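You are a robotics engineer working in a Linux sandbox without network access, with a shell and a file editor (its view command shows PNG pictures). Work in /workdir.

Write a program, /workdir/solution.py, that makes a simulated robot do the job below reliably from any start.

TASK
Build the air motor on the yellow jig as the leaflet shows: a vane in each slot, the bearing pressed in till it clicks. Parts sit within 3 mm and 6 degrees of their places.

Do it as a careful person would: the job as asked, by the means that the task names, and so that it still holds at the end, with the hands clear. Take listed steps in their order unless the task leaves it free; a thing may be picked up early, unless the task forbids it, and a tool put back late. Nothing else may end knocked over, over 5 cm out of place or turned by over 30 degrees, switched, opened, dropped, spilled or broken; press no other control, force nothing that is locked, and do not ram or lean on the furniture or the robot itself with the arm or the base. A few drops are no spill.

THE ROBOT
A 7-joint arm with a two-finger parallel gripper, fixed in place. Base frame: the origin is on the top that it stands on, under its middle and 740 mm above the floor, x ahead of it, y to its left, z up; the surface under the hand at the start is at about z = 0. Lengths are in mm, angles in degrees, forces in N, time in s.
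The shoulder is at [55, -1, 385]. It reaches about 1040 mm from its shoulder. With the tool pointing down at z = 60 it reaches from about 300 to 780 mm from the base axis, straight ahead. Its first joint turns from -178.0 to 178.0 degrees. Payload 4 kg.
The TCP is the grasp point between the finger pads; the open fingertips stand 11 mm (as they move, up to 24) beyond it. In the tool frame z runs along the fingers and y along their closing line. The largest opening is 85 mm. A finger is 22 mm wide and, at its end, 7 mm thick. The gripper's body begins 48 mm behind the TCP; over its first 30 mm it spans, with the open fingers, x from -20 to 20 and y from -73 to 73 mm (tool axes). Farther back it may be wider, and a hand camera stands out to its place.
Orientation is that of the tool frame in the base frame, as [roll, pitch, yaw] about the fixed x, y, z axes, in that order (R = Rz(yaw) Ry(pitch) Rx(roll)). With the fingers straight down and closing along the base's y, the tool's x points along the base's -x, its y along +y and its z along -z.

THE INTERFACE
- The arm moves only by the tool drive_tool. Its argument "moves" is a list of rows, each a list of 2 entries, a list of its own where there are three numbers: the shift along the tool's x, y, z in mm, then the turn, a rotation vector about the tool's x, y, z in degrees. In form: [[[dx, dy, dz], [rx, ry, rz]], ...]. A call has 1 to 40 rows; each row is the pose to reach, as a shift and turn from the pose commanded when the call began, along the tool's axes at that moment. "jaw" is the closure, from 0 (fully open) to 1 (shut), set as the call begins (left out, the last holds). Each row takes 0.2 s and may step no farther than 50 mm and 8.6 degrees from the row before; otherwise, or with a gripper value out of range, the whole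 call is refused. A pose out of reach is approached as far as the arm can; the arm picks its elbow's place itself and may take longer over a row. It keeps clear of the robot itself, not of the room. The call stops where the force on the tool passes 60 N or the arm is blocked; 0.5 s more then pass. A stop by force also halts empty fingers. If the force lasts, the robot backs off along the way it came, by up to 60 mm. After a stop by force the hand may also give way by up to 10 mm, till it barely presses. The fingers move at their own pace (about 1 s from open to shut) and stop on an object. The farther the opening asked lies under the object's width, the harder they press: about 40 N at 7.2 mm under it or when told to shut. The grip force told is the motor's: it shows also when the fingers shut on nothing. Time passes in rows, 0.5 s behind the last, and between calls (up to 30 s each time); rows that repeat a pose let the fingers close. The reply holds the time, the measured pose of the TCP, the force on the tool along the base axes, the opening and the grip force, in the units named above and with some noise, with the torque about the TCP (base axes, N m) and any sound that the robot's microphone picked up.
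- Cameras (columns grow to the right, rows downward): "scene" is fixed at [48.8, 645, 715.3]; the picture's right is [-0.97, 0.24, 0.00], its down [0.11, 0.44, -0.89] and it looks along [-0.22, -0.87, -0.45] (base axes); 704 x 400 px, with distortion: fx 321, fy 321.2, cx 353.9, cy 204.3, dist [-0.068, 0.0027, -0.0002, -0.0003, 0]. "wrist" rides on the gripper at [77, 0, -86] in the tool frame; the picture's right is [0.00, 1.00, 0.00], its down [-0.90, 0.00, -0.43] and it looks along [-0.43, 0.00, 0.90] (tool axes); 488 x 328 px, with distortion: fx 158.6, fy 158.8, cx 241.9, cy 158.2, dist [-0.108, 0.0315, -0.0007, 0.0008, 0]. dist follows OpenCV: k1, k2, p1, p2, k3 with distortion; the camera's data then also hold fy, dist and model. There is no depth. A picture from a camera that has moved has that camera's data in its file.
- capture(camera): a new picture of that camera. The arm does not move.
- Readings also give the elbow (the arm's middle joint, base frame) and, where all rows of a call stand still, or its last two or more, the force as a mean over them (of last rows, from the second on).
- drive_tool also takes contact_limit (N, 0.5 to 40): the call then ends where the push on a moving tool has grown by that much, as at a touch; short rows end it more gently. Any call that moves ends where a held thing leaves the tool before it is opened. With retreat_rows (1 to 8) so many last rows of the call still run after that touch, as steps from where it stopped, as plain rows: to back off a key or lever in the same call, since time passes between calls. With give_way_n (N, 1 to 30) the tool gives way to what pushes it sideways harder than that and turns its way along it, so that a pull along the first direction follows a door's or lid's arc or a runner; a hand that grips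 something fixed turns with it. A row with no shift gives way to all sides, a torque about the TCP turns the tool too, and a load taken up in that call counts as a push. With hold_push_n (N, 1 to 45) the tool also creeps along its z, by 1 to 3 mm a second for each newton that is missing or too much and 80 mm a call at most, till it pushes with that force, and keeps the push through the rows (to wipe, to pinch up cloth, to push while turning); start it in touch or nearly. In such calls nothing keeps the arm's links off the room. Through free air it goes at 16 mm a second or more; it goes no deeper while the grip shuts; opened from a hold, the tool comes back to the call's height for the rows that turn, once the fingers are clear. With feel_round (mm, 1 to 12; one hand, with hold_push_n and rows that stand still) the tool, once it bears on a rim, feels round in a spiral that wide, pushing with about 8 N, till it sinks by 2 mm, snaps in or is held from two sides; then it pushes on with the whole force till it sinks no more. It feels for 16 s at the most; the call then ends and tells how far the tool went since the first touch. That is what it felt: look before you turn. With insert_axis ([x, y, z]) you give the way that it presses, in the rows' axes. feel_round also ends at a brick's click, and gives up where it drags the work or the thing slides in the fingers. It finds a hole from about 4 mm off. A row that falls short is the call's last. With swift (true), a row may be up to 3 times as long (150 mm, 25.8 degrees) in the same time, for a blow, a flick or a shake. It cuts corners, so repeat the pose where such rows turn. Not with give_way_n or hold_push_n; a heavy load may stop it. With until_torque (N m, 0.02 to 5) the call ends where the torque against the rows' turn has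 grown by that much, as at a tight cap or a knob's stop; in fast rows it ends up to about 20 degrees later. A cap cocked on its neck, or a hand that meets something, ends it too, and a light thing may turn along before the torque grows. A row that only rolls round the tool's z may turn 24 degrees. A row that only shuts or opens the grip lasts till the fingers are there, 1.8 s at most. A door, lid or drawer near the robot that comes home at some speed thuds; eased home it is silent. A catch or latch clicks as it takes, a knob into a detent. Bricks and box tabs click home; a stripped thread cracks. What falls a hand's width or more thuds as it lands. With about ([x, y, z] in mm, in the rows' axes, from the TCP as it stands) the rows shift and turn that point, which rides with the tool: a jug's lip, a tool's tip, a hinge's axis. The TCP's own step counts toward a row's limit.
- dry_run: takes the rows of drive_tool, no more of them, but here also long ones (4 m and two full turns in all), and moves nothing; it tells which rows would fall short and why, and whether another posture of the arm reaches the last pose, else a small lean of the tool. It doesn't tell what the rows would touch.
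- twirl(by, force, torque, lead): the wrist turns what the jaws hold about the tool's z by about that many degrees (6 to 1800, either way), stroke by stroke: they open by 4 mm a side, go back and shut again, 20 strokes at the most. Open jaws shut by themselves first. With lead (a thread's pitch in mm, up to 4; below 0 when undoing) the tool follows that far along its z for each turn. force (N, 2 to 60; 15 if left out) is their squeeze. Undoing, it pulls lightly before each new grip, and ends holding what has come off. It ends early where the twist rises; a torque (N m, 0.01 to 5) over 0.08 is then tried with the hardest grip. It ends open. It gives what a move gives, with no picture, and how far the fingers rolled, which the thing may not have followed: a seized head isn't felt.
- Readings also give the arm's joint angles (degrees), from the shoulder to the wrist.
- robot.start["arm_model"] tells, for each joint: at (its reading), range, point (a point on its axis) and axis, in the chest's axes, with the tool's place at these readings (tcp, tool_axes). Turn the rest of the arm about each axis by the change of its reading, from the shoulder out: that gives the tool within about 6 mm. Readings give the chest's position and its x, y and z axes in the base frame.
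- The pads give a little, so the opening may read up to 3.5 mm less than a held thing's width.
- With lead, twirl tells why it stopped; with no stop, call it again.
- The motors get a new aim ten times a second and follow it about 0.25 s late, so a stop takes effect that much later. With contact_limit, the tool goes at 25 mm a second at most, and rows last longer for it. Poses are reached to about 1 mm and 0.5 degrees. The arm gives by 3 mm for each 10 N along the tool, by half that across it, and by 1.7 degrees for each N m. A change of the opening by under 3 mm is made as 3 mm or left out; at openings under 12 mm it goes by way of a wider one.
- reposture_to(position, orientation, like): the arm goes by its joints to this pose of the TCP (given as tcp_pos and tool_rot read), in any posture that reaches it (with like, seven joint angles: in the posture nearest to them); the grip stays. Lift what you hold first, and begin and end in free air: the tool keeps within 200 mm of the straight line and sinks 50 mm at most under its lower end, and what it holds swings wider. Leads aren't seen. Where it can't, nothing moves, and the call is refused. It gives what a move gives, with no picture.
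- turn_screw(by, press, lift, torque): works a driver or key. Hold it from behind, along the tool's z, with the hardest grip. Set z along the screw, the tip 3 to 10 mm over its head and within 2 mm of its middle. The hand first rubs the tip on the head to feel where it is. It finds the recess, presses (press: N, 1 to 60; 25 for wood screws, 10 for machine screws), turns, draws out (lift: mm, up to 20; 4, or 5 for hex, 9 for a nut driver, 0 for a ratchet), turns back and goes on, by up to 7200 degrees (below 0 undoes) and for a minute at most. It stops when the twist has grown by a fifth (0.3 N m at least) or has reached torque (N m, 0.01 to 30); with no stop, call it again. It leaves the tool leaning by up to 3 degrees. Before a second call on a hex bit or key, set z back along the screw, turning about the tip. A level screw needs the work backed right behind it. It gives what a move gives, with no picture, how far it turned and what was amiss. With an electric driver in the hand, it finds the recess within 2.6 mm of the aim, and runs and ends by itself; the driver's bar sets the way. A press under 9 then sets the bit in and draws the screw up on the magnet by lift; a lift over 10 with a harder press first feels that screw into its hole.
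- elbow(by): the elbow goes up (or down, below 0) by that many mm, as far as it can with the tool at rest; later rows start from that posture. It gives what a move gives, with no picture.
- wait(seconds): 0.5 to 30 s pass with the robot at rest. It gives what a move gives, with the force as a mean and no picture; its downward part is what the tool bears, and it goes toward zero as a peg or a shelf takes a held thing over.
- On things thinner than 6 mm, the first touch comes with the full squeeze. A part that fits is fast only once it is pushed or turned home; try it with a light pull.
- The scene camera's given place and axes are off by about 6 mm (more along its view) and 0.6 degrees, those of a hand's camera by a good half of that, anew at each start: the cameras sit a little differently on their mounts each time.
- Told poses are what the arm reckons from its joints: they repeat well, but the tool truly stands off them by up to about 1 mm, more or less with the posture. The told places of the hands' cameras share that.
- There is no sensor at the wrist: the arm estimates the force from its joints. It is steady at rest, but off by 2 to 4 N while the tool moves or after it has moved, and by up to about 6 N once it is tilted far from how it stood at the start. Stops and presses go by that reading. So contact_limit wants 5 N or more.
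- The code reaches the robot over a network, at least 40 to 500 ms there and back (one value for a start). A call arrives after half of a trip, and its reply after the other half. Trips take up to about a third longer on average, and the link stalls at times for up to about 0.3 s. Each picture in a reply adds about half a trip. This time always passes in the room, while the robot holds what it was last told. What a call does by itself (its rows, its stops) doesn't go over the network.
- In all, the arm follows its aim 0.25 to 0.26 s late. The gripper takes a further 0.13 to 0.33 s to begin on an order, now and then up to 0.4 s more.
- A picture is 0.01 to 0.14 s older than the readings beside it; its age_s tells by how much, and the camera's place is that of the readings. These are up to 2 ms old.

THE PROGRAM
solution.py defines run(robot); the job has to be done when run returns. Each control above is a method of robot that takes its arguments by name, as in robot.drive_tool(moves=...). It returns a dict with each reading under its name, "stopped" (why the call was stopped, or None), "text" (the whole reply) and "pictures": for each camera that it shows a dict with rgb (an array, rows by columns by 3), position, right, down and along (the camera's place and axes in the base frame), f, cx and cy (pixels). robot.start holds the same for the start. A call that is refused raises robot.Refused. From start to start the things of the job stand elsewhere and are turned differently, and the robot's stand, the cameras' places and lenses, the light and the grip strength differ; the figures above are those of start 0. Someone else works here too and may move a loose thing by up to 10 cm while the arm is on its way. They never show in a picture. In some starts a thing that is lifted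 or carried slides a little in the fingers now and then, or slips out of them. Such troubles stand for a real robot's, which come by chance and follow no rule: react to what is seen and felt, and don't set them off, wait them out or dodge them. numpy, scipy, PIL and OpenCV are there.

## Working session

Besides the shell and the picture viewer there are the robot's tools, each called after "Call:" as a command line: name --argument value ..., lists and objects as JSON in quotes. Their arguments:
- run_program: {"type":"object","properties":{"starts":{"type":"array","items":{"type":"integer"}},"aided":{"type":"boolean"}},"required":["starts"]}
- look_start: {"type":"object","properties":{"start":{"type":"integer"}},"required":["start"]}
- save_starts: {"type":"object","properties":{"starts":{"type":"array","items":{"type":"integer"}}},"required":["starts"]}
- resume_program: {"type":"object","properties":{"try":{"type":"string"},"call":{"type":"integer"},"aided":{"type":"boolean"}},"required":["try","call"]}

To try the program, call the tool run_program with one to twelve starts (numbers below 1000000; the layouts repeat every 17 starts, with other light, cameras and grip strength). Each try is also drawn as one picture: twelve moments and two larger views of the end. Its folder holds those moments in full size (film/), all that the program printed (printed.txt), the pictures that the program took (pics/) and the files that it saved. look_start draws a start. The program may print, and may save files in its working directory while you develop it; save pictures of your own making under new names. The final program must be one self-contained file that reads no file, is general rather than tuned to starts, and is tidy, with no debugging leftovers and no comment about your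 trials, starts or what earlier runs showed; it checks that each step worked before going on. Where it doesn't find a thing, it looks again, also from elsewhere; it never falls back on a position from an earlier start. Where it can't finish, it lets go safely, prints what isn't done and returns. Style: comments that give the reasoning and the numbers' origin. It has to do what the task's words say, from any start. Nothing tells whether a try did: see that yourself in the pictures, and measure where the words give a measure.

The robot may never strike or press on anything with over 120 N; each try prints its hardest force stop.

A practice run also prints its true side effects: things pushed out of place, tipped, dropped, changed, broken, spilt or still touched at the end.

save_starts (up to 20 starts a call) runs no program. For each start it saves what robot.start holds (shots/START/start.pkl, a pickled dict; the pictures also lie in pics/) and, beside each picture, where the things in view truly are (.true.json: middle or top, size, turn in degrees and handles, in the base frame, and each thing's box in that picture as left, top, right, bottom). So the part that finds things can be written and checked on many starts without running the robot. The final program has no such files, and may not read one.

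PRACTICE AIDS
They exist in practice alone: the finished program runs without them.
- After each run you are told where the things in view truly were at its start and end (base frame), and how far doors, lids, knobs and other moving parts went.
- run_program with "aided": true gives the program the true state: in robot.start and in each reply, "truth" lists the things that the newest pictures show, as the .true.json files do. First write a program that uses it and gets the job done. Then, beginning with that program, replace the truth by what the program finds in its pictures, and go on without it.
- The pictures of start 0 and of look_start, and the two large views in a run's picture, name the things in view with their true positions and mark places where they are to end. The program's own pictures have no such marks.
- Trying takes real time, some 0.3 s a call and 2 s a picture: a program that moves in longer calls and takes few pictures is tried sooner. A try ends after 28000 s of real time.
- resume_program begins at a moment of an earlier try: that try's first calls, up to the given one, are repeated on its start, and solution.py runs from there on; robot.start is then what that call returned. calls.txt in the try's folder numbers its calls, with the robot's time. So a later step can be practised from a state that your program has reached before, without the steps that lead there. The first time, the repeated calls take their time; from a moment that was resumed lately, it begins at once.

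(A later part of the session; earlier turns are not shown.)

View /workdir/dev/m.png

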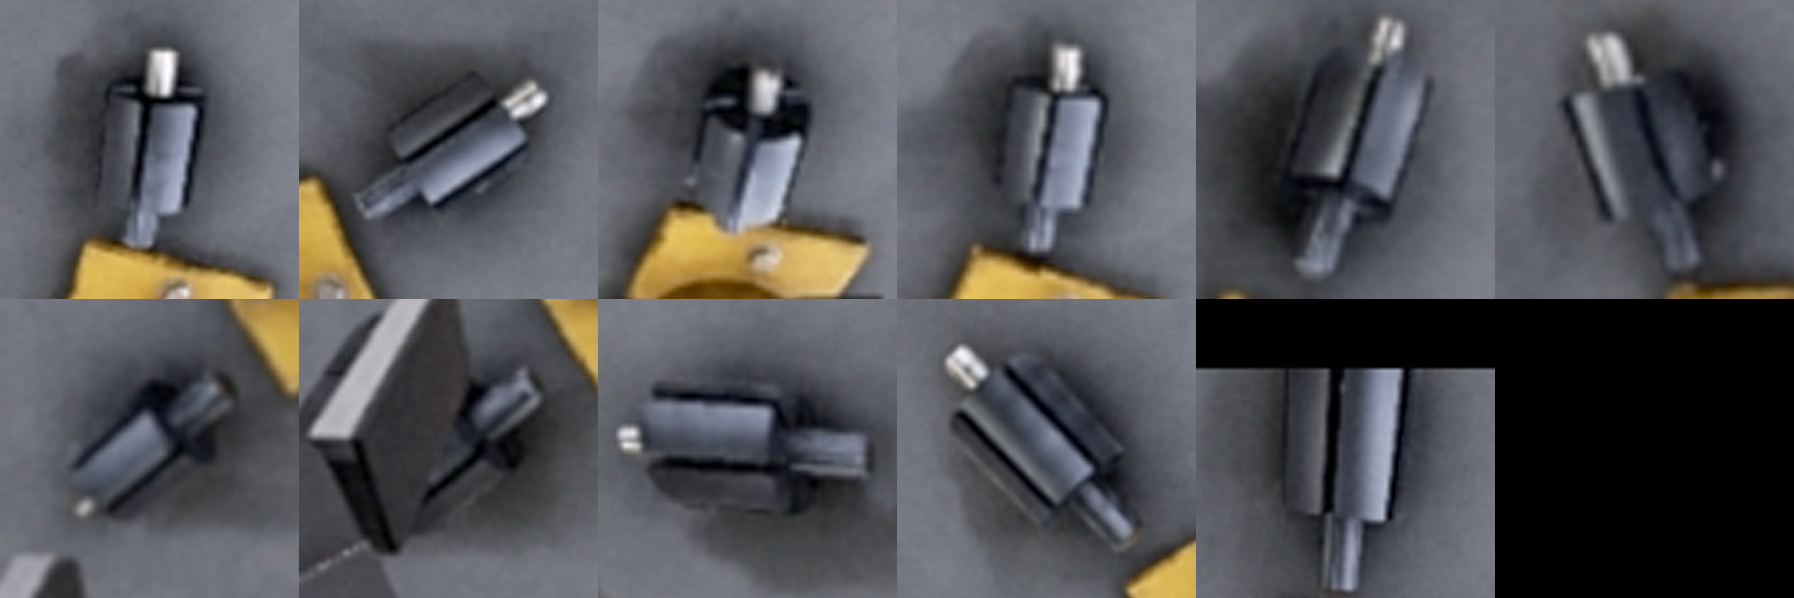

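```bash
cd /workdir; ls; ls src dev runs | head -120; wc -l src/*; cat src/10_head.py src/20_view.py
```

```text
__pycache__
dev
pics
runs
shots
solution.py
src
start0
dev:
dv.py
e1.py
e2.py
e3.py
e4.py
e5.py
fix1.pkl
hook.py
lib0.py
lib1.py
m.png
m1.png
mk.sh
mont.py
mount1.pkl
ov.py
ov_s.png
ov_w.png
t1.py
t10.py
t11.py
t12.py
t2.py
t3.py
t4.py
t5.py
t6.py
t7.py
t8.py
vis0.py

runs:
002_start1
003_start1
004_start1
005_start1
006_start1
007_start1
008_start1
009_start1
010_start1
011_start1
011_start8
011_start9
012_start0
012_start2
012_start3
012_start4
012_start5
012_start6
012_start7
013_start10
013_start11
013_start12
013_start13
013_start14
013_start15
013_start16

src:
10_head.py
20_view.py
30_jig.py
35_parts.py
37_chart.py
40_arm.py
50_setup.py
  140 src/10_head.py
  263 src/20_view.py
   94 src/30_jig.py
   44 src/35_parts.py
   98 src/37_chart.py
  100 src/40_arm.py
   58 src/50_setup.py
  797 total
"""Builds the air motor on the yellow jig, in the leaflet's order: rotor, cylinder,
six vanes, end plate, bearing.

Everything is found with the hand camera. Its mount is off by several millimetres,
so it is first calibrated on the jig. Parts are then measured by fitting their edges,
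on the bench and again in the fingers, and each one is felt into place.
Lengths are in mm, angles in degrees, forces in N.
"""
import copy
from collections import namedtuple

import cv2
import numpy as np
from scipy import ndimage
from scipy.spatial.transform import Rotation

# The jig, measured by touch and from close pictures. Its x runs along the base plate,
# its y to the back of the bench; the dowel pin stands in front, on the label's side.
JIG_HALF = (65.3, 42.2)
JIG_BASE_TOP = 8.0
JIG_FLOOR = 42.0            # the grey plate that the motor stands on
JIG_RIM_TOP, JIG_RIM_R = 47.0, 33.0
PIN_AT, PIN_TOP = 23.0, 92.0

# The parts, from close pictures. Each has its origin in the middle of its underside,
# z up and, if it has a dowel hole, that hole at y = -PIN_AT like the jig's pin.
ROTOR_R, PINION_LEN, ROTOR_FACE, ROTOR_LEN = 17.7, 22.0, 60.0, 76.0
SLOT_WIDTH, SHAFT_R = 4.0, 5.0
CYLINDER_R, CYLINDER_LEN, BORE_R, BORE_SHIFT = 27.0, 38.0, 21.0, 2.4
PLATE_R, BOSS_R, PLATE_FLANGE, PLATE_LEN = 27.0, 16.4, 7.0, 15.0
BEARING_R, BEARING_LEN = 13.0, 8.0
VANE_WIDTH, VANE_THICK, VANE_LEN = 10.0, 3.0, 38.0
RACK_HALF, RACK_TOP, RACK_PITCH, RACK_FLOOR = (110.0, 20.0), 19.0, 36.0, 6.0
BLOCK_R, BLOCK_TOP = 53.0, 29.0     # the wooden rotor block: half its diagonal, its height
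MOTOR_FACE = JIG_FLOOR + CYLINDER_LEN   # top of rotor body, vanes and cylinder when home
MOTOR_TOP = JIG_FLOOR - PINION_LEN + ROTOR_LEN

# The robot, from its description and its arm model.
STAND_R = 125.0             # its round foot, from pictures
JAW_SPAN = 85.0
FINGER_HALF = 11.0
CAMERA_AT = np.array([77.0, 0.0, -86.0])
CAMERA_AXES = np.array([[0.0, 1.0, 0.0], [-0.9023, 0.0, -0.431], [-0.431, 0.0, 0.9023]])
UP = np.array([0.0, 0.0, 1.0])


class Trouble(Exception):
    """A step did not work out; the message says what was seen or felt."""


# ---------------------------------------------------------------- geometry

def turn(axis, angle):
    return Rotation.from_euler(axis, angle, degrees=True).as_matrix()


def wrap(angle, period=360.0):
    return (angle + period / 2) % period - period / 2


def towards(angle):
    """Level unit vector(s) at a compass angle about z."""
    a = np.radians(angle)
    return np.stack([np.cos(a), np.sin(a), np.zeros_like(a)], -1)


def bearing_of(vector):
    return float(np.degrees(np.arctan2(vector[1], vector[0])))


def apart(a, b):
    """Level distance between two points."""
    return float(np.hypot(a[0] - b[0], a[1] - b[1]))


class Pose:
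    """A place p and axes R; `a @ b` chains poses, `a(points)` maps points."""

    def __init__(self, p=(0.0, 0.0, 0.0), R=np.eye(3)):
        self.p, self.R = np.array(p, float), R

    def __matmul__(self, other):
        return Pose(self.p + self.R @ other.p, self.R @ other.R)

    def __call__(self, points):
        return np.asarray(points, float) @ self.R.T + self.p

    def inverse(self):
        return Pose(-self.R.T @ self.p, self.R.T)

    def shifted(self, by):
        return Pose(self.p + by, self.R)

    def at_height(self, z):
        return Pose([self.p[0], self.p[1], z], self.R)

    @property
    def yaw(self):
        return bearing_of(self.R[:, 0])


def standing(x, y, z, yaw=0.0):
    return Pose([x, y, z], turn("z", yaw))


def hand(p, heading, tilt=0.0):
    """The tool pointing down, its camera looking towards `heading`. A positive tilt,
    about the closing line, leans the wrist that way and brings the camera over the TCP."""
    return Pose(p, turn("z", heading) @ turn("y", tilt) @ np.diag([-1.0, 1.0, -1.0]))


def heading_and_tilt(pose):
    heading = bearing_of(pose.R[:, 1]) - 90.0
    fingers = pose.R[:, 2]
    return heading, float(np.degrees(np.arctan2(-fingers @ towards(heading), -fingers[2])))


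def tip_reach(opening):
    """How far the fingertips stand beyond the TCP. They swing on 57 mm links;
    the curve matches touches on the bench at five openings to 0.2 mm."""
    swing = np.arcsin((opening / 2 - 5.4) / 57.15)
    return 24.3 - 57.15 * (1 - np.cos(swing)) * 0.975


def hand_boxes(opening):
    """The gripper as boxes (low corner, high corner) in the tool frame."""
    half, tip = opening / 2, tip_reach(opening)
    boxes = [((-20, -40, -78), (20, 40, -48)), ((-38, -42, -110), (38, 42, -72))]
    for low, high in (((-FINGER_HALF, half, tip - 10), (FINGER_HALF, half + 7, tip)),
                      ((-FINGER_HALF, half, tip - 38), (FINGER_HALF, half + 14, tip - 10)),
                      ((-18, half, -60), (18, half + 32, tip - 36))):
        boxes.append((low, high))
        boxes.append(((low[0], -high[1], low[2]), (high[0], -low[1], high[2])))
    return boxes


def corners(low, high):
    return np.array([[x, y, z] for x in (low[0], high[0]) for y in (low[1], high[1])
                     for z in (low[2], high[2])], float)


# ---------------------------------------------------------------- pictures

def channels_of(colours):
    r, g, b = np.moveaxis(colours, -1, 0)
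    return {"r": r, "b": b, "grey": (r + g + b) / 3,
            "yellow": np.minimum(r, g) - b, "red": r - g, "warm": r - b}


class View:
    """A picture of the hand camera with the tool's pose at that moment."""

    def __init__(self, picture, tcp, opening, mount):
        axes = np.array([picture["right"], picture["down"], picture["along"]], float)
        # The camera's axes are told with more decimals than the tool's angles.
        self.tool = Pose(tcp, Rotation.from_matrix(axes.T @ CAMERA_AXES).as_matrix())
        self.opening = opening
        self.focal = np.array([picture["f"], picture["fy"]], float)
        self.centre = np.array([picture["cx"], picture["cy"]], float)
        self.dist = np.array(picture["dist"], float)
        self.rgb = picture["rgb"].astype(np.float32)
        self.set_mount(mount)
        # Most of what lies straight under the camera is bench. Scaling each colour to make
        # that a grey of 100 takes out the exposure and the colour cast.
        eye = self.camera().p
        grid = np.linspace(-0.8, 0.8, 40) * eye[2]
        pixels = self.project([[eye[0] + x, eye[1] + y, 0.0] for x in grid for y in grid])
        columns, rows = np.int32(pixels[self.shows(pixels)]).T
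        colours = self.rgb[rows, columns]
        usual = np.abs(np.log((colours + 1) / (np.median(colours, 0) + 1))).max(1).argsort()
        bench = np.median(colours[usual[:len(usual) // 2]], 0)
        self.colours = np.float32(self.rgb * (100.0 / np.maximum(bench, 20.0)))
        self.channels = channels_of(self.colours)

    def set_mount(self, mount):
        """Takes the mount's error (shift and turn in the tool frame) into account
        and works out which pixels the gripper hides."""
        self.mount = np.array(mount, float)
        self.clear = np.ones(self.rgb.shape[:2], np.uint8)
        self.clear[:3] = self.clear[-3:] = self.clear[:, :3] = self.clear[:, -3:] = 0
        for low, high in hand_boxes(self.opening):
            outline = self.project(self.tool(corners(low, high))).clip(-2000, 2000)
            cv2.fillConvexPoly(self.clear, cv2.convexHull(np.int32(outline.round())), 0)

    def camera(self, mount=None):
        mount = self.mount if mount is None else mount
        twist = Rotation.from_rotvec(mount[3:], degrees=True).as_matrix()
        return self.tool @ Pose(CAMERA_AT + mount[:3], twist @ CAMERA_AXES.T)

    def project(self, points, mount=None):
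        camera = self.camera(mount)
        q = (np.asarray(points, float) - camera.p) @ camera.R
        # Points behind the camera are sent far outside the picture.
        depth = np.maximum(q[..., 2], 0.2 * np.hypot(q[..., 0], q[..., 1]) + 1e-6)
        x, y = q[..., 0] / depth, q[..., 1] / depth
        k1, k2, p1, p2, k3 = self.dist
        r2 = x * x + y * y
        radial = 1 + r2 * (k1 + r2 * (k2 + r2 * k3))
        return np.stack([x * radial + 2 * p1 * x * y + p2 * (r2 + 2 * x * x),
                         y * radial + 2 * p2 * x * y + p1 * (r2 + 2 * y * y)],
                        -1) * self.focal + self.centre

    def on_level(self, pixels, z):
        """The points at height z that these pixels show."""
        matrix = np.array([[self.focal[0], 0, self.centre[0]],
                           [0, self.focal[1], self.centre[1]], [0, 0, 1]])
        flat = cv2.undistortPointsIter(np.asarray(pixels, float).reshape(-1, 1, 2), matrix,
                                       self.dist, None, None, (3, 40, 1e-8)).reshape(-1, 2)
        camera = self.camera()
        rays = np.c_[flat, np.ones(len(flat))] @ camera.R.T
        return camera.p + rays * ((z - camera.p[2]) / np.minimum(rays[:, 2], -1e-3))[:, None]

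    def sample(self, channel, pixels, order=1):
        return ndimage.map_coordinates(self.channels[channel], [pixels[..., 1], pixels[..., 0]],
                                       order=order, mode="nearest")

    def shows(self, pixels):
        return ndimage.map_coordinates(self.clear, [pixels[..., 1], pixels[..., 0]], order=0) > 0

    def values(self, channel, points):
        """The channel at these points of the room; NaN where the picture doesn't show them."""
        pixels = self.project(points)
        return np.where(self.shows(pixels), self.sample(channel, pixels), np.nan)


# An edge of a model: its points, the unit vectors across and along it, the channel it shows
# in, whether that channel rises (1) or falls (-1) across it or does either (0), and a rule
# `seen(points, across, eye)` for which points a camera at `eye` sees (all in the model's frame).
Edge = namedtuple("Edge", "points across along channel sign seen")
FEWEST_POINTS = 30      # a model that shows fewer edge points than this scores less


def always(points, across, eye):
    return np.ones(len(points), bool)


def facing(points, across, eye):
    """The edge's outside is turned to the camera."""
    return ((eye - points) * across).sum(1) > 0


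def turned_away(points, across, eye):
    return ~facing(points, across, eye)


def grazing(points, across, eye):
    """The line of sight touches a round side here, to within 3 degrees."""
    sight = (eye - points)[:, :2]
    return np.abs((sight * across[:, :2]).sum(1)) < 0.053 * np.linalg.norm(sight, axis=1)


def outline(points, across, eye):
    """Of the two faces of a box that meet at the edge, the camera sees just one."""
    return np.where(across == 0, 1.0, across * (eye - points)).prod(1) < 0


def ring(radius, z, channel, sign, seen=always, centre=(0.0, 0.0)):
    count = int(np.clip(3 * radius, 14, 60))
    across = towards(np.arange(count) * 360.0 / count)
    return Edge(radius * across + [centre[0], centre[1], z], across, np.cross(UP, across),
                channel, sign, seen)


def line(start, end, across, count, channel, sign, seen=always):
    start, end = np.array(start, float), np.array(end, float)
    along = (end - start) / np.linalg.norm(end - start)
    return Edge(np.linspace(start, end, count), np.tile(np.array(across, float), (count, 1)),
                np.tile(along, (count, 1)), channel, sign, seen)


def joined(edges):
    """Edges of the same kind as one."""
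    return Edge(*(np.vstack([edge[k] for edge in edges]) for k in range(3)), *edges[0][3:])


def flank(radius, low, high, channel, sign):
    """The two straight sides of an upright cylinder's outline."""
    return joined([line(radius * out + low * UP, radius * out + high * UP, out,
                        int((high - low) / 3) + 2, channel, sign, grazing)
                   for out in towards(np.arange(0.0, 360.0, 6.0))])


def frame(half_x, half_y, z, channel, spacing, centre=(0.0, 0.0)):
    """The sides of a level rectangle that stands out in the channel."""
    half, sides = np.array([half_x, half_y, 0.0]), []
    for out in towards(np.arange(0.0, 360.0, 90.0)):
        middle, run = [centre[0], centre[1], z] + out * half, 0.75 * np.cross(UP, out) * half
        sides.append(line(middle - run, middle + run, out,
                          int(2 * np.linalg.norm(run) / spacing) + 1, channel, -1))
    return joined(sides)


def box(half_x, half_y, height, channel, spacing):
    """The outline of an upright box that stands out in the channel."""
    half, edges = np.array([half_x, half_y, height / 2]), []
    for along in np.eye(3):
        for s, t in ((1, 1), (1, -1), (-1, 1), (-1, -1)):
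            out = s * np.roll(along, 1) + t * np.roll(along, 2)
            middle, run = (UP + out) * half, 0.75 * along * half
            edges.append(line(middle - run, middle + run, out,
                              int(2 * np.linalg.norm(run) / spacing) + 1, channel, -1, outline))
    return joined(edges)


def edge_in_view(view, edge, pose):
    """An edge's pixels, their unit normals in the picture, and which of them can be seen."""
    pixels = view.project(pose(edge.points))
    along = view.project(pose(edge.points + 0.1 * edge.along)) - pixels
    across = view.project(pose(edge.points + 0.1 * edge.across)) - pixels
    normals = along[:, ::-1] * [1, -1] / (np.linalg.norm(along, axis=1, keepdims=True) + 1e-12)
    normals *= np.where((normals * across).sum(1) < 0, -1, 1)[:, None]
    eye = pose.inverse()(view.camera().p)
    seen = (edge.seen(edge.points, edge.across, eye)
            & view.shows(pixels + 1.5 * normals) & view.shows(pixels - 1.5 * normals))
    return pixels, normals, seen


def edge_strength(view, model, pose, shifts, span=1.0):
    """How well the model's edges show when it is moved by each of the shifts: the mean
    step over 2 * span pixels. The root keeps a few very strong steps from deciding."""
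    total, count = np.zeros(len(shifts)), 0
    for edge in model:
        _, normals, seen = edge_in_view(view, edge, pose)
        pixels = view.project(pose(edge.points[seen])[None] + shifts[:, None])
        step = (view.sample(edge.channel, pixels + span * normals[seen])
                - view.sample(edge.channel, pixels - span * normals[seen]))
        step = step * edge.sign if edge.sign else np.abs(step)
        total += (np.sign(step) * np.sqrt(np.abs(step)) * view.shows(pixels)).sum(1)
        count += seen.sum()
    return total / max(count, FEWEST_POINTS)


def scan(views, model, poses, reach, step, span=1.0):
    """The best of these poses, each tried at level shifts of up to `reach`, and its strength."""
    offsets = np.arange(-reach, reach + step / 2, step)
    shifts = np.array([[x, y, 0.0] for x in offsets for y in offsets])
    best, best_strength = None, -np.inf
    for pose in poses:
        strength = np.mean([edge_strength(view, model, pose, shifts, span) for view in views], 0)
        if strength.max() > best_strength:
            best, best_strength = pose.shifted(shifts[strength.argmax()]), strength.max()
    return best, float(best_strength)


def find_edges(view, model, pose, width):
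    """Looks for the steepest step within `width` pixels across each visible edge point.
    Gives the model points that found one, its place and normal, and how many were tried."""
    offsets = np.arange(-width - 0.5, width + 0.51, 0.25)
    found, tried = [], 0
    for edge in model:
        pixels, normals, seen = edge_in_view(view, edge, pose)
        points, pixels, normals = edge.points[seen], pixels[seen], normals[seen]
        tried += len(points)
        profile = view.sample(edge.channel, pixels[:, None] + offsets[:, None] * normals[:, None])
        slope = profile[:, 4:] - profile[:, :-4]       # over one pixel
        slope = slope * edge.sign if edge.sign else np.abs(slope)
        peak = slope.argmax(1)
        top = slope.max(1, keepdims=True)
        # The middle of the peak's upper half is steadier than its very top.
        near = np.abs(np.arange(slope.shape[1]) - peak[:, None]) <= 4
        weight = np.maximum(slope - 0.6 * top, 0) * near + 1e-9
        offset = (weight * offsets[2:-2]).sum(1) / weight.sum(1)
        good = (peak > 0) & (peak < slope.shape[1] - 1) & (top[:, 0] > 4.0)    # above the grain
        found.append(np.c_[points, pixels + offset[:, None] * normals, normals][good])
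    found = np.vstack(found)
    return found[:, :3], found[:, 3:5], found[:, 5:], tried


def solve(misses, start, prior, spread):
    """Robust Gauss-Newton: makes misses(x), in pixels, small while x stays within about
    `spread` of `prior`. Edges are found to about 0.3 pixel; larger misses count less."""
    x, spread = np.array(start, float), np.array(spread, float)
    for _ in range(6):
        miss = misses(x)
        slopes = np.stack([(misses(x + 0.01 * unit) - miss) / 0.01 for unit in np.eye(len(x))], 1)
        weight = 1 / (0.4 ** 2 + miss ** 2)
        x -= np.linalg.solve((slopes.T * weight) @ slopes + np.diag(spread ** -2.0),
                             (slopes.T * weight) @ miss + (x - prior) / spread ** 2)
    return x


def fit(views, model, pose_of, spread, widths=(2.5, 1.5, 1.2)):
    """Fits pose_of(x), from x = 0, to the views' edges. Gives the pose and the share of
    the visible edge points that have a step within 0.7 pixel of them."""
    x = prior = np.zeros(len(spread))
    for width in widths:
        found = [find_edges(view, model, pose_of(x), width) for view in views]

        def misses(y):
            pose = pose_of(y)
            return np.concatenate([((view.project(pose(points)) - pixels) * normals).sum(1)
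                                   for view, (points, pixels, normals, _) in zip(views, found)])
        x = solve(misses, x, prior, spread)
    tried = max(sum(f[3] for f in found), FEWEST_POINTS * len(views))
    return pose_of(x), float((np.abs(misses(x)) < 0.7).sum() / tried)


def fit_standing(views, model, pose, rise=0.01, spin=10.0, widths=(2.5, 1.5, 1.2)):
    """Fits the place and yaw of a thing that keeps its lean; `rise` and `spin` are how far
    its height and its yaw may be off."""
    return fit(views, model, lambda x: Pose(pose.p + x[:3], turn("z", x[3]) @ pose.R),
               (5.0, 5.0, rise, spin), widths)
```

```bash
cd /workdir; cat src/30_jig.py src/35_parts.py src/37_chart.py
```

```text
# ---------------------------------------------------------------- the jig

def jig_model():
    """The jig's edges, at the places where close pictures from all sides put them."""
    def beside_cup(points, across, eye):
        seen = turned_away(points, across, eye)
        for z in (20.0, 33.0, JIG_RIM_TOP):
            sight = points + (eye - points) * (z - points[:, 2:]) / (eye[2] - points[:, 2:])
            seen &= np.hypot(sight[:, 0], sight[:, 1]) > JIG_RIM_R + 3
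        return seen

    def against_bench(points, across, eye):
        behind = points + (points - eye) * (points[:, 2:] - JIG_BASE_TOP) / (eye[2] - points[:, 2:])
        return turned_away(points, across, eye) & (np.abs(behind[:, :2]) > np.add(JIG_HALF, 3)).any(1)

    a, b = JIG_HALF
    z = JIG_BASE_TOP - 2.0      # the paint ends under a 2 mm bevel
    model = []
    for channel in ("yellow", "r"):
        for s in (-1, 1):
            model.append(line((s * a, -0.9 * b, z), (s * a, 0.9 * b, z), (s, 0, 0), 12, channel, -1, beside_cup))
            model.append(line((-0.9 * a, s * b, z), (0.9 * a, s * b, z), (0, s, 0), 18, channel, -1, beside_cup))
    return model + [ring(32.9, JIG_RIM_TOP, "r", -1, against_bench),
                    ring(27.6, JIG_RIM_TOP - 1.3, "yellow", 1, facing),
                    ring(26.7, JIG_FLOOR + 1.2, "b", -1, turned_away),
                    ring(6.8, JIG_FLOOR - 0.3, "b", 1)]


JIG = jig_model()


def blobs(mask, least):
    """The pixels (column, row) of each connected patch with at least so many of them."""
    labels, count = ndimage.label(mask, np.ones((3, 3)))
    patches = [np.argwhere(labels[box] == k + 1)[:, ::-1] + [box[1].start, box[0].start]
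               for k, box in enumerate(ndimage.find_objects(labels, count))]
    return [patch for patch in patches if len(patch) >= least]


def spot_jig(view):
    """The jig's rough pose (its yaw only up to a half turn) and how well it shows.
    The leaflet's drawings of it lose, as they are darker than the paper around them."""
    best = None, 0.0
    yellow = (view.channels["yellow"] > 0.4 * view.channels["r"]) & (view.channels["r"] > 90)
    for patch in blobs(yellow & (view.clear > 0), 60):
        points = view.on_level(patch, 20.0)
        middle = points.mean(0)
        if not 40 < np.ptp(points[:, :2], axis=0).max() < 260 or apart(middle, (0, 0)) > 900:
            continue
        poses = [standing(middle[0], middle[1], 0.0, yaw) for yaw in range(0, 180, 10)]
        pose, _ = scan([view], JIG, poses, 30.0, 5.0, span=2.0)
        poses = [standing(*pose.p, pose.yaw + d) for d in (-6, -3, 0, 3, 6)]
        best = max(best, scan([view], JIG, poses, 6.0, 1.5, span=1.5), key=lambda found: found[1])
    return best


def calibrate(views, jig):
    """Solves for the jig's pose and the camera mount's error together, from views that
    look at the jig from several sides. Gives both and the share of edge points that fit."""
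    def pose_of(x):
        return standing(jig.p[0] + x[6], jig.p[1] + x[7], 0.0, jig.yaw + x[8])

    # Until the mount is known, each view needs its own fit to pick the right edges.
    poses = []
    for view in views:
        rough = [standing(jig.p[0], jig.p[1], z, jig.yaw) for z in (-8, -4, 0, 4, 8)]
        poses.append(fit_standing([view], JIG, scan([view], JIG, rough, 18.0, 1.5, 1.5)[0], rise=8.0)[0])
    x = np.r_[views[0].mount, 0.0, 0.0, 0.0]
    for width in (2.0, 1.5, 1.2):
        found = [find_edges(view, JIG, pose, width) for view, pose in zip(views, poses)]

        def misses(y):
            pose = pose_of(y)
            return np.concatenate([((view.project(pose(points), y[:6]) - pixels) * normals).sum(1)
                                   for view, (points, pixels, normals, _) in zip(views, found)])
        for _ in range(2):
            x = solve(misses, x, np.zeros(9), (6, 6, 6, 0.4, 0.4, 0.4, 30, 30, 10))
        for view in views:
            view.set_mount(x[:6])
        poses = [pose_of(x)] * len(views)
    return pose_of(x), x[:6], float((np.abs(misses(x)) < 0.7).sum() / sum(f[3] for f in found))


def label_to_front(views, jig):
    """Settles the jig's half turn by its white label, which lies on the pin's side."""
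    label = np.array([[x, y, JIG_BASE_TOP] for x in range(-18, 19, 3) for y in (-39.0, -36.5)])
    whiteness = []
    for half_turn in (0.0, 180.0):
        pose = standing(*jig.p, jig.yaw + half_turn)
        values = np.ravel([view.values("b", pose(label)) for view in views])
        # The cup hides the label in some views, so only the brighter values count.
        whiteness.append(np.nanpercentile(values, 80))
    return standing(*jig.p, jig.yaw + 180.0 * int(whiteness[1] > whiteness[0]))


# ---------------------------------------------------------------- the parts' looks

def rotor_face_model():
    """The slots in the rotor's face and the bright end of its shaft. Seen from about 30
    degrees off its axis, machined faces are bright and slots and bores are dark."""
    def past_shaft(points, across, eye):
        seen = np.full(len(points), eye[2] > ROTOR_LEN)
        for z in np.linspace(ROTOR_FACE, ROTOR_LEN, 5):
            sight = points + (eye - points) * (z - ROTOR_FACE) / (eye[2] - ROTOR_FACE)
            seen &= np.hypot(sight[:, 0], sight[:, 1]) > SHAFT_R + 1.0
        return seen

    walls = []
    for out in towards(np.arange(0.0, 360.0, 60.0)):
        for side in (np.cross(UP, out), -np.cross(UP, out)):
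            start = side * SLOT_WIDTH / 2 + ROTOR_FACE * UP
            walls.append(line(start + 9.0 * out, start + 16.0 * out, side, 5, "grey", 1, past_shaft))
    return [joined(walls), ring(SHAFT_R - 0.7, ROTOR_LEN, "grey", -1)]


def dowel_hole(z, channel):
    return ring(2.2, z, channel, 1, centre=(0.0, -PIN_AT))


ROTOR_FACE_EDGES = rotor_face_model()
ROTOR_SIDES = [flank(ROTOR_R - 0.2, PINION_LEN + 2, ROTOR_FACE - 2, "grey", 1)]
ROTOR_LYING = ROTOR_SIDES + [flank(SHAFT_R, ROTOR_FACE + 3, ROTOR_LEN - 2, "grey", -1),
                             flank(6.3, 2.0, PINION_LEN - 6, "grey", 0),
                             ring(SHAFT_R - 0.5, ROTOR_LEN, "grey", -1)]
CYLINDER_EDGES = [ring(CYLINDER_R - 0.2, CYLINDER_LEN, "grey", -1),
                  ring(BORE_R, CYLINDER_LEN, "grey", 1, centre=(0.0, BORE_SHIFT)),
                  dowel_hole(CYLINDER_LEN, "grey")]
PLATE_EDGES = [ring(PLATE_R, PLATE_FLANGE, "red", -1, turned_away),
               ring(PLATE_R, PLATE_FLANGE, "r", -1, facing),
               ring(BOSS_R, PLATE_LEN, "r", -1), ring(13.35, PLATE_LEN, "r", 1),
               ring(5.0, PLATE_FLANGE, "red", 1, turned_away), dowel_hole(PLATE_FLANGE, "red")]
BEARING_EDGES = [ring(radius, BEARING_LEN, "r", sign)
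                 for radius, sign in ((12.9, -1), (10.74, 1), (7.6, -1), (5.2, 1))]
VANE_EDGES = [box(VANE_WIDTH / 2, VANE_THICK / 2, VANE_LEN, "warm", 1.5)]
RACK_SLOTS = [standing((k - 2.5) * RACK_PITCH, 0.0, RACK_FLOOR, 90.0) for k in range(6)]
RACK_EDGES = [frame(*RACK_HALF, RACK_TOP, "warm", 3.0)]
RACKED_VANE = [frame(VANE_WIDTH / 2, VANE_THICK / 2, VANE_LEN, "r", 1.2)]


# ---------------------------------------------------------------- the bench from above

class Chart:
    """Top-down maps of the bench, blended from several views. A thing is sharp in the map
    that is made for the height of its top; what lies higher or lower is smeared."""
    CELL = 1.5

    def __init__(self, views, jig):
        self.views, self.jig, self.maps = views, jig, {}
        x, y = np.meshgrid(np.arange(-450, 600, self.CELL), np.arange(-400, 350, self.CELL))
        self.points = jig(np.dstack([x, y, np.zeros_like(x)]))
        self.free = np.hypot(self.points[..., 0], self.points[..., 1]) > STAND_R + 10
        self.leaflet = self.find_leaflet()

    def level(self, z):
        if z not in self.maps:
            points = self.points[::4, ::4] + z * UP     # in between, the pixels are interpolated
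            columns, rows = np.float32(np.indices(self.free.shape)[::-1] / 4)
            sums, weights = 0.0, 0.0
            for view in self.views:
                eye = view.camera().p
                steepness = (eye[2] - z) / np.linalg.norm(points - eye, axis=-1)
                fine = cv2.remap(np.float32(np.dstack([view.project(points), steepness])),
                                 columns, rows, cv2.INTER_LINEAR, borderMode=cv2.BORDER_REPLICATE)
                pixels = np.ascontiguousarray(fine[..., :2])
                weight = cv2.remap(view.clear, pixels, None, cv2.INTER_NEAREST) * fine[..., 2] ** 6
                sums += weight[..., None] * cv2.remap(view.colours, pixels, None, cv2.INTER_LINEAR)
                weights += weight
            # What no view shows is filled with the bench's grey.
            self.maps[z] = channels_of((sums + 100 * 1e-4) / (weights + 1e-4)[..., None])
        return self.maps[z]

    def find_leaflet(self):
        """The pose of the middle of the leaflet's lower edge, or None. Its drawings would
        pass for parts, so it is struck from the area that is searched."""
        paper = (self.level(8.0)["b"] > 135) & self.free
        paper[:int(480 / self.CELL)] = False        # it stands behind the jig
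        patches = blobs(paper, 3000)
        if not patches:
            return None
        hull = cv2.convexHull(np.int32(max(patches, key=len)))
        cover = cv2.fillConvexPoly(np.zeros(paper.shape, np.uint8), hull, 1)
        self.free &= cv2.dilate(cover, np.ones((9, 9))) == 0
        ends = cv2.approxPolyDP(hull, 5.0, True)[:, 0]
        # The outline runs anticlockwise, so the lower edge is the side that gains most x.
        k = np.argmax(np.roll(ends[:, 0], -1) - ends[:, 0])
        left, right = (self.points[row, column] for column, row in np.roll(ends, -k, 0)[:2])
        return standing(*(left + right) / 2, bearing_of(right - left))

    def template(self, half, values_at):
        x, y = np.meshgrid(*[np.arange(-(half // self.CELL), half // self.CELL + 1) * self.CELL] * 2)
        return values_at(x, y)

    def matches(self, image, templates, count):
        """The places where one of the templates (NaN: doesn't matter) fits best, each as
        (score, point, which template). The score is the correlation; a floor under the
        image's spread keeps faint stains from scoring like real things."""
        image, scores = np.float32(image), []
        for template in templates:
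            inside = np.float32(np.isfinite(template)) / np.isfinite(template).sum()
            pattern = np.nan_to_num((template - np.nanmean(template)) / np.nanstd(template))
            mean = cv2.filter2D(image, -1, inside)
            spread = np.maximum(cv2.filter2D(image * image, -1, inside) - mean * mean, 0)
            scores.append(cv2.filter2D(image, -1, pattern * inside) / np.sqrt(spread + 15.0 ** 2))
        best = np.max(scores, 0) * self.free
        peaks = np.argwhere((best == ndimage.maximum_filter(best, 15)) & (best > 0.1))
        peaks = sorted(map(tuple, peaks), key=lambda peak: -best[peak])[:count]
        return [(float(best[peak]), self.points[peak], int(np.argmax([s[peak] for s in scores])))
                for peak in peaks]

    def round_things(self, z, channel, profile, count=3):
        """Matches a profile of (outer radius, value) steps."""
        radii, values = np.transpose(profile)
        template = self.template(radii[-1], lambda x, y: np.append(values, np.nan)[
            np.searchsorted(radii, np.hypot(x, y))])
        return [(score, point) for score, point, _ in
                self.matches(self.level(z)[channel], [template], count)]

    def oblong_things(self, image, half_x, half_y, count=3):
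        """Matches a bright rectangle with a dark border, turned every way."""
        def turned(x, y, angle):
            u, v, _ = np.abs(np.dstack([x, y, 0 * x]) @ turn("z", angle)).transpose(2, 0, 1)
            beyond = np.maximum(u - half_x, v - half_y)
            return np.where(beyond < 8.0, beyond < 0.0, np.nan)

        angles = np.arange(0.0, 180.0, 5.0 if half_x > 50 else 15.0)
        templates = [self.template(np.hypot(half_x, half_y) + 8, lambda x, y: turned(x, y, angle))
                     for angle in angles]
        return [(score, standing(*point, self.jig.yaw + angles[k]))
                for score, point, k in self.matches(image, templates, count)]

    def tinted(self, z, redness, tolerance):
        """100 where the map is a brown or orange with this share of red over green."""
        level = self.level(z)
        red, yellow = level["red"] / (level["r"] + 10), level["yellow"] / (level["r"] + 10)
        return 100 * np.exp(-((red - redness) / tolerance) ** 2 - ((yellow - 0.2) / 0.17) ** 2)
```

```bash
cd /workdir; cat src/40_arm.py src/50_setup.py dev/dv.py dev/hook.py dev/mk.sh
```

```text
# ---------------------------------------------------------------- the arm

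SHOULDER = np.array([60.0, 0.0, 385.0])     # from the arm model, as are the lengths below
TRAVEL_Z = 175.0    # the longest load hangs 60 under the TCP and so clears the motor by 19


def twist_of(pose):
    """About the angle of the last joint: 0 with the camera looking at the robot."""
    return wrap(heading_and_tilt(pose)[0] - bearing_of(pose.p - SHOULDER) - 180.0)


def within_reach(pose):
    """The wrist, 310 behind the TCP, gets from 243 to 735 from the shoulder, and the last
    joint to 175 degrees. The margins leave the elbow some play."""
    stretch = np.linalg.norm(pose([0.0, 0.0, -310.0]) - SHOULDER)
    return 265.0 < stretch < 718.0 and abs(twist_of(pose)) < 145.0


def viewpoint(point, distance, twist, tilt, ahead=0.0):
    """The tool's pose that has a point at this distance from the camera, `ahead` degrees
    past the picture's middle towards the fingers."""
    heading = bearing_of(point - SHOULDER) + 180.0 + twist
    axes = hand((0, 0, 0), heading, tilt).R
    ray = turn("y", -ahead) @ CAMERA_AXES[2]
    return Pose(point - axes @ (CAMERA_AT + distance * ray), axes)


class Arm:
    """Moves the robot by poses in the base frame and keeps its latest readings."""

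    def __init__(self, robot):
        self.robot = robot
        self.mount = np.zeros(6)
        self.note(robot.start)
        self.aim = self.pose        # the commanded pose, which rows count from

    def note(self, reply):
        self.reply = reply
        self.opening = reply["gripper_width"]
        self.pose = Pose(reply["tcp_pos"],
                         Rotation.from_euler("xyz", reply["tool_rot"], degrees=True).as_matrix())

    def drive(self, poses, **options):
        """Runs rows through these poses. Tells whether it came to the last one."""
        # 20 rows turn by less than a half turn, so their rotation vectors don't wrap.
        for first in range(0, len(poses), 20):
            part = poses[first:first + 20]
            steps = [self.aim.inverse() @ pose for pose in part]
            self.note(self.robot.drive_tool(
                moves=[[s.p.tolist(), Rotation.from_matrix(s.R).as_rotvec(degrees=True).tolist()]
                       for s in steps], **options))
            miss = part[-1].inverse() @ self.pose
            if (self.reply["stopped"] or np.linalg.norm(miss.p) > 2.5
                    or Rotation.from_matrix(miss.R).magnitude() > np.radians(2.0)):
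                self.aim = self.pose
                return False
            self.aim = part[-1]
        return True

    def rows(self, start, goal, step, spin=None):
        """Poses along a straight line; `spin` picks the way round for the heading."""
        if spin is None:
            spin = wrap(heading_and_tilt(goal)[0] - heading_and_tilt(start)[0])
        lean = Rotation.from_matrix(start.R.T @ turn("z", -spin) @ goal.R).as_rotvec(degrees=True)
        count = int(max(np.linalg.norm(goal.p - start.p) / step,
                        (abs(spin) + np.linalg.norm(lean)) / 8.0)) + 1
        return [Pose(start.p + s * (goal.p - start.p), turn("z", s * spin) @ start.R
                     @ Rotation.from_rotvec(s * lean, degrees=True).as_matrix())
                for s in np.arange(1, count + 1) / count]

    def move(self, goal, step=20.0, **options):
        """Goes straight to a pose; a last still row lets the arm come to rest."""
        return self.drive(self.rows(self.aim, goal, step) + [goal], **options)

    def travel(self, goal, height=TRAVEL_Z, **options):
        """Goes up, across and down to a pose, with the last joint kept off its stops."""
        up = self.aim.at_height(max(self.aim.p[2], height))
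        over = goal.at_height(max(goal.p[2], height))
        last_joint = self.reply["joint angles"][6]
        spin = (twist_of(goal) - last_joint - wrap(twist_of(up) - last_joint)
                + bearing_of(over.p - SHOULDER) - bearing_of(up.p - SHOULDER))
        across = self.rows(up, over, 40.0, spin)
        poses = self.rows(self.aim, up, 30.0) + across + self.rows(over, goal, 30.0)
        return self.drive(poses + [goal], **options)

    def feel(self, way, limit=6.0, step=2.0):
        """Moves along `way` till it touches. Tells how much of the way was left."""
        start = self.pose.p
        self.drive(self.rows(self.aim, self.aim.shifted(way), step), contact_limit=limit)
        length = np.linalg.norm(way)
        return length - (self.pose.p - start) @ way / length

    def jaws(self, opening):
        self.drive([self.aim], jaw=float(np.clip(1 - opening / JAW_SPAN, 0, 1)))

    def look(self):
        picture = self.robot.capture(camera="wrist")["pictures"]["wrist"]
        return View(picture, self.pose.p, self.opening, self.mount)


# ---------------------------------------------------------------- getting one's bearings

def search_jig(arm):
    """The jig's rough pose: from the first picture, else from a sweep round the robot.
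    The sweep keeps the starting height and stays near the robot, where there is room."""
    start = arm.robot.start
    jig, strength = spot_jig(View(start["pictures"]["wrist"], arm.pose.p, arm.opening, arm.mount))
    azimuth, height = bearing_of(arm.pose.p - SHOULDER), max(arm.pose.p[2], 300.0)
    side = -np.sign(azimuth) or 1.0
    for swing in (25, 0, 50, -25, 75, -50, 100, 125):
        if strength > 6.0:      # the jig scores about 8, other yellow things under 4
            return jig
        place = SHOULDER + 400.0 * towards(azimuth + side * swing)
        twist = 90.0 * np.sign(arm.reply["joint angles"][6])     # the picture's width lies outward
        arm.travel(hand(place, azimuth + side * swing + 180.0 + twist).at_height(height), height)
        jig, strength = spot_jig(arm.look())
    raise Trouble("the yellow jig is not to be seen")


def measure_jig(arm, rough):
    """Calibrates the camera on the jig and gives the jig's pose. Looks from all round, near
    and far, straight and aslant, keep the mount's shift and its turn apart."""
    side = np.sign(arm.reply["joint angles"][6])
    views = []
    for twist, distance, tilt, ahead in ((135, 270, 0, -15), (135, 205, 20, 0), (90, 205, 0, -25),
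                                         (45, 205, 0, 5), (0, 210, -15, -5), (-45, 260, 0, -30),
                                         (-90, 205, 20, 0), (-135, 205, 0, 5)):
        pose = viewpoint(rough([0, 0, 30]), distance, side * twist, tilt, ahead)
        height = 125.0 if views else arm.aim.p[2]       # the way here may lead over the leaflet
        if within_reach(pose) and arm.travel(pose.at_height(max(pose.p[2], 125.0)), height):
            views.append(arm.look())
    if len(views) < 4:
        raise Trouble("the arm can't look at the jig from enough sides")
    jig, arm.mount, share = calibrate(views, rough)
    if share < 0.6:
        raise Trouble("the pictures of the jig don't agree")
    return label_to_front(views, jig)


def look_down_on(arm, point, distance):
    """A picture from about straight above a point, or from the nearest place within reach."""
    outward = towards(bearing_of(point - SHOULDER))
    for shift in sorted(range(-300, 301, 30), key=abs):
        for tilt, ahead in ((15, -10), (25, 0), (0, -20), (-10, -25)):
            pose = viewpoint(point + shift * outward, distance, 0.0, tilt, ahead)
            if within_reach(pose) and apart(pose.p, SHOULDER) > 260.0:
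                arm.travel(pose)
                return arm.look()
    raise Trouble("the arm can't look at the bench")


def survey(arm, jig):
    """Pictures of the bench round the jig, close enough to show the bearing 15 pixels wide."""
    spots = [(-220, 60), (-220, -170), (-20, -170), (-20, 80), (180, 80), (180, -170),
             (360, -150), (360, 80)]
    return [look_down_on(arm, jig([x, y, 0.0]), 280.0) for x, y in spots]
import glob,pickle,json,time,sys,os
exec(''.join(open(f).read() for f in sorted(glob.glob('/workdir/src/[1-8]*.py'))))
np.set_printoptions(suppress=True,linewidth=200)
def old(d,n,mount=np.zeros(6)):
    o=pickle.load(open(f'{d}/snap_{n}.pkl','rb')); return View(o['pictures']['wrist'],o['arm']['tcp_pos'],o['arm']['gripper_width'],mount)
def startview(s):
    o=pickle.load(open(f'shots/{s}/start.pkl','rb')); return View(o['pictures']['wrist'],o['tcp_pos'],o['gripper_width'],np.zeros(6))
def show(ims,cols,name='dev/m.png'):
    L=[np.clip(i,0,255).astype(np.uint8) for i in ims]
    H=max(i.shape[0] for i in L); W=max(i.shape[1] for i in L)
    L=[np.pad(i,((0,H-i.shape[0]),(0,W-i.shape[1]),(0,0))) for i in L]
    while len(L)%cols: L.append(np.zeros_like(L[0]))
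    cv2.imwrite(name,np.vstack([np.hstack(L[i:i+cols]) for i in range(0,len(L),cols)])[:,:,::-1])
def crop(v,c,half,sc,marks=(),text='',gamma=1.):
    c=np.int32(np.round(c)); M=np.array([[sc,0,sc*(half-c[0])],[0,sc,sc*(half-c[1])]],float)
    im=cv2.warpAffine(v.rgb,M,(int(2*half*sc),)*2,flags=cv2.INTER_CUBIC); im=(255*(im.clip(0,255)/255)**gamma).astype(np.uint8)
    for uv in marks:
        for q in uv: cv2.circle(im,tuple(np.int32(np.round((q-c+half)*sc*16))),12,(0,255,0),-1,cv2.LINE_AA,4)
    cv2.putText(im,str(text),(4,16),0,.5,(255,255,0),1,cv2.LINE_AA); return im
def marks(v,model,pose):
    out=[]
    for e in model:
        p,n,s=edge_in_view(v,e,pose); out.append(p[s])
    return out
def ortho(v,pose,half,res):
    g=np.arange(-half,half+1e-6,res); X,Y=np.meshgrid(g,-g)
    uv=v.project(pose(np.stack([X,Y,0*X],-1))).astype(np.float32); return cv2.remap(v.rgb,uv[...,0],uv[...,1],cv2.INTER_CUBIC)
def snapview(f,mount=None):
    o=pickle.load(open(f,'rb')); v=View(o['pictures']['wrist'],o['arm']['tcp_pos'],o['arm']['gripper_width'],o['mount'] if mount is None else mount); v.truth=o.get('truth') or []; v.name=os.path.basename(f)[5:-4]; v.arm=o['arm']; return v
class Data:
    def __init__(s,n):
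        s.n=n; s.d=[d for d in glob.glob(f'runs/01[123]_start{n}')][0]
        p,y,s.mount=pickle.load(open(s.d+'/jig.pkl','rb')); s.jig=standing(*p,y)
        s.survey=[snapview(f) for f in sorted(glob.glob(s.d+'/snap_*survey.pkl'))]
        s.T={}; s.vanes={}
        for v in s.survey:
            for t in v.truth:
                if t['name']=='fibre vane': s.vanes[tuple(t['centre'])]=t
                else: s.T[t['name']]=t
    def close(s,k): return [snapview(f) for f in sorted(glob.glob(s.d+f'/snap_{k}[0-9].pkl'))]
    def calib(s): return [snapview(f,s.mount) for f in sorted(glob.glob(s.d+'/snap_*measure_jig.pkl'))]
NAME=dict(R='slotted rotor',C='motor cylinder',E='end plate',B='rotor bearing',V='vane rack',K='rotor block',L='leaflet')


# ---- dev hooks
import pickle as _pk, time as _time
np.set_printoptions(suppress=True, linewidth=200, precision=2)
_N = [0]
def _look(self, name=None):
    o = self.robot.capture(camera="wrist")
    picture = o["pictures"]["wrist"]
    _N[0] += 1
    if name is None:
        import sys
        f = sys._getframe(1); names = []
        while f is not None and f.f_code.co_name != 'run' and len(names) < 3:
            if not f.f_code.co_name.startswith('<'): names.append(f.f_code.co_name)
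            f = f.f_back
        name = '%03d_' % _N[0] + '-'.join(names)
    o['arm'] = {k: v for k, v in self.reply.items() if k != 'pictures'}; o['mount'] = self.mount
    _pk.dump(o, open(f'snap_{name}.pkl', 'wb'))
    v = View(picture, self.pose.p, self.opening, self.mount); v.name = name; v.truth = o.get('truth')
    return v
Arm.look = _look
def st(a, tag=''):
    r = a.reply
    print(tag, 'p', a.pose.p, 'err', a.pose.p - a.aim.p, 'F', r.get('mean force', r['wrist_force']), 'w', r['gripper_width'], r['grasp_force'], 't', r['clock'], (r['stopped'] or '')[:60], r.get('sound', ''))
#!/bin/bash
# usage: mk.sh [experiment file]  -> solution.py with dev hooks
cd /workdir; cat src/[1-8]*.py dev/hook.py $1 > solution.py; python3 -m py_compile solution.py && echo built
```

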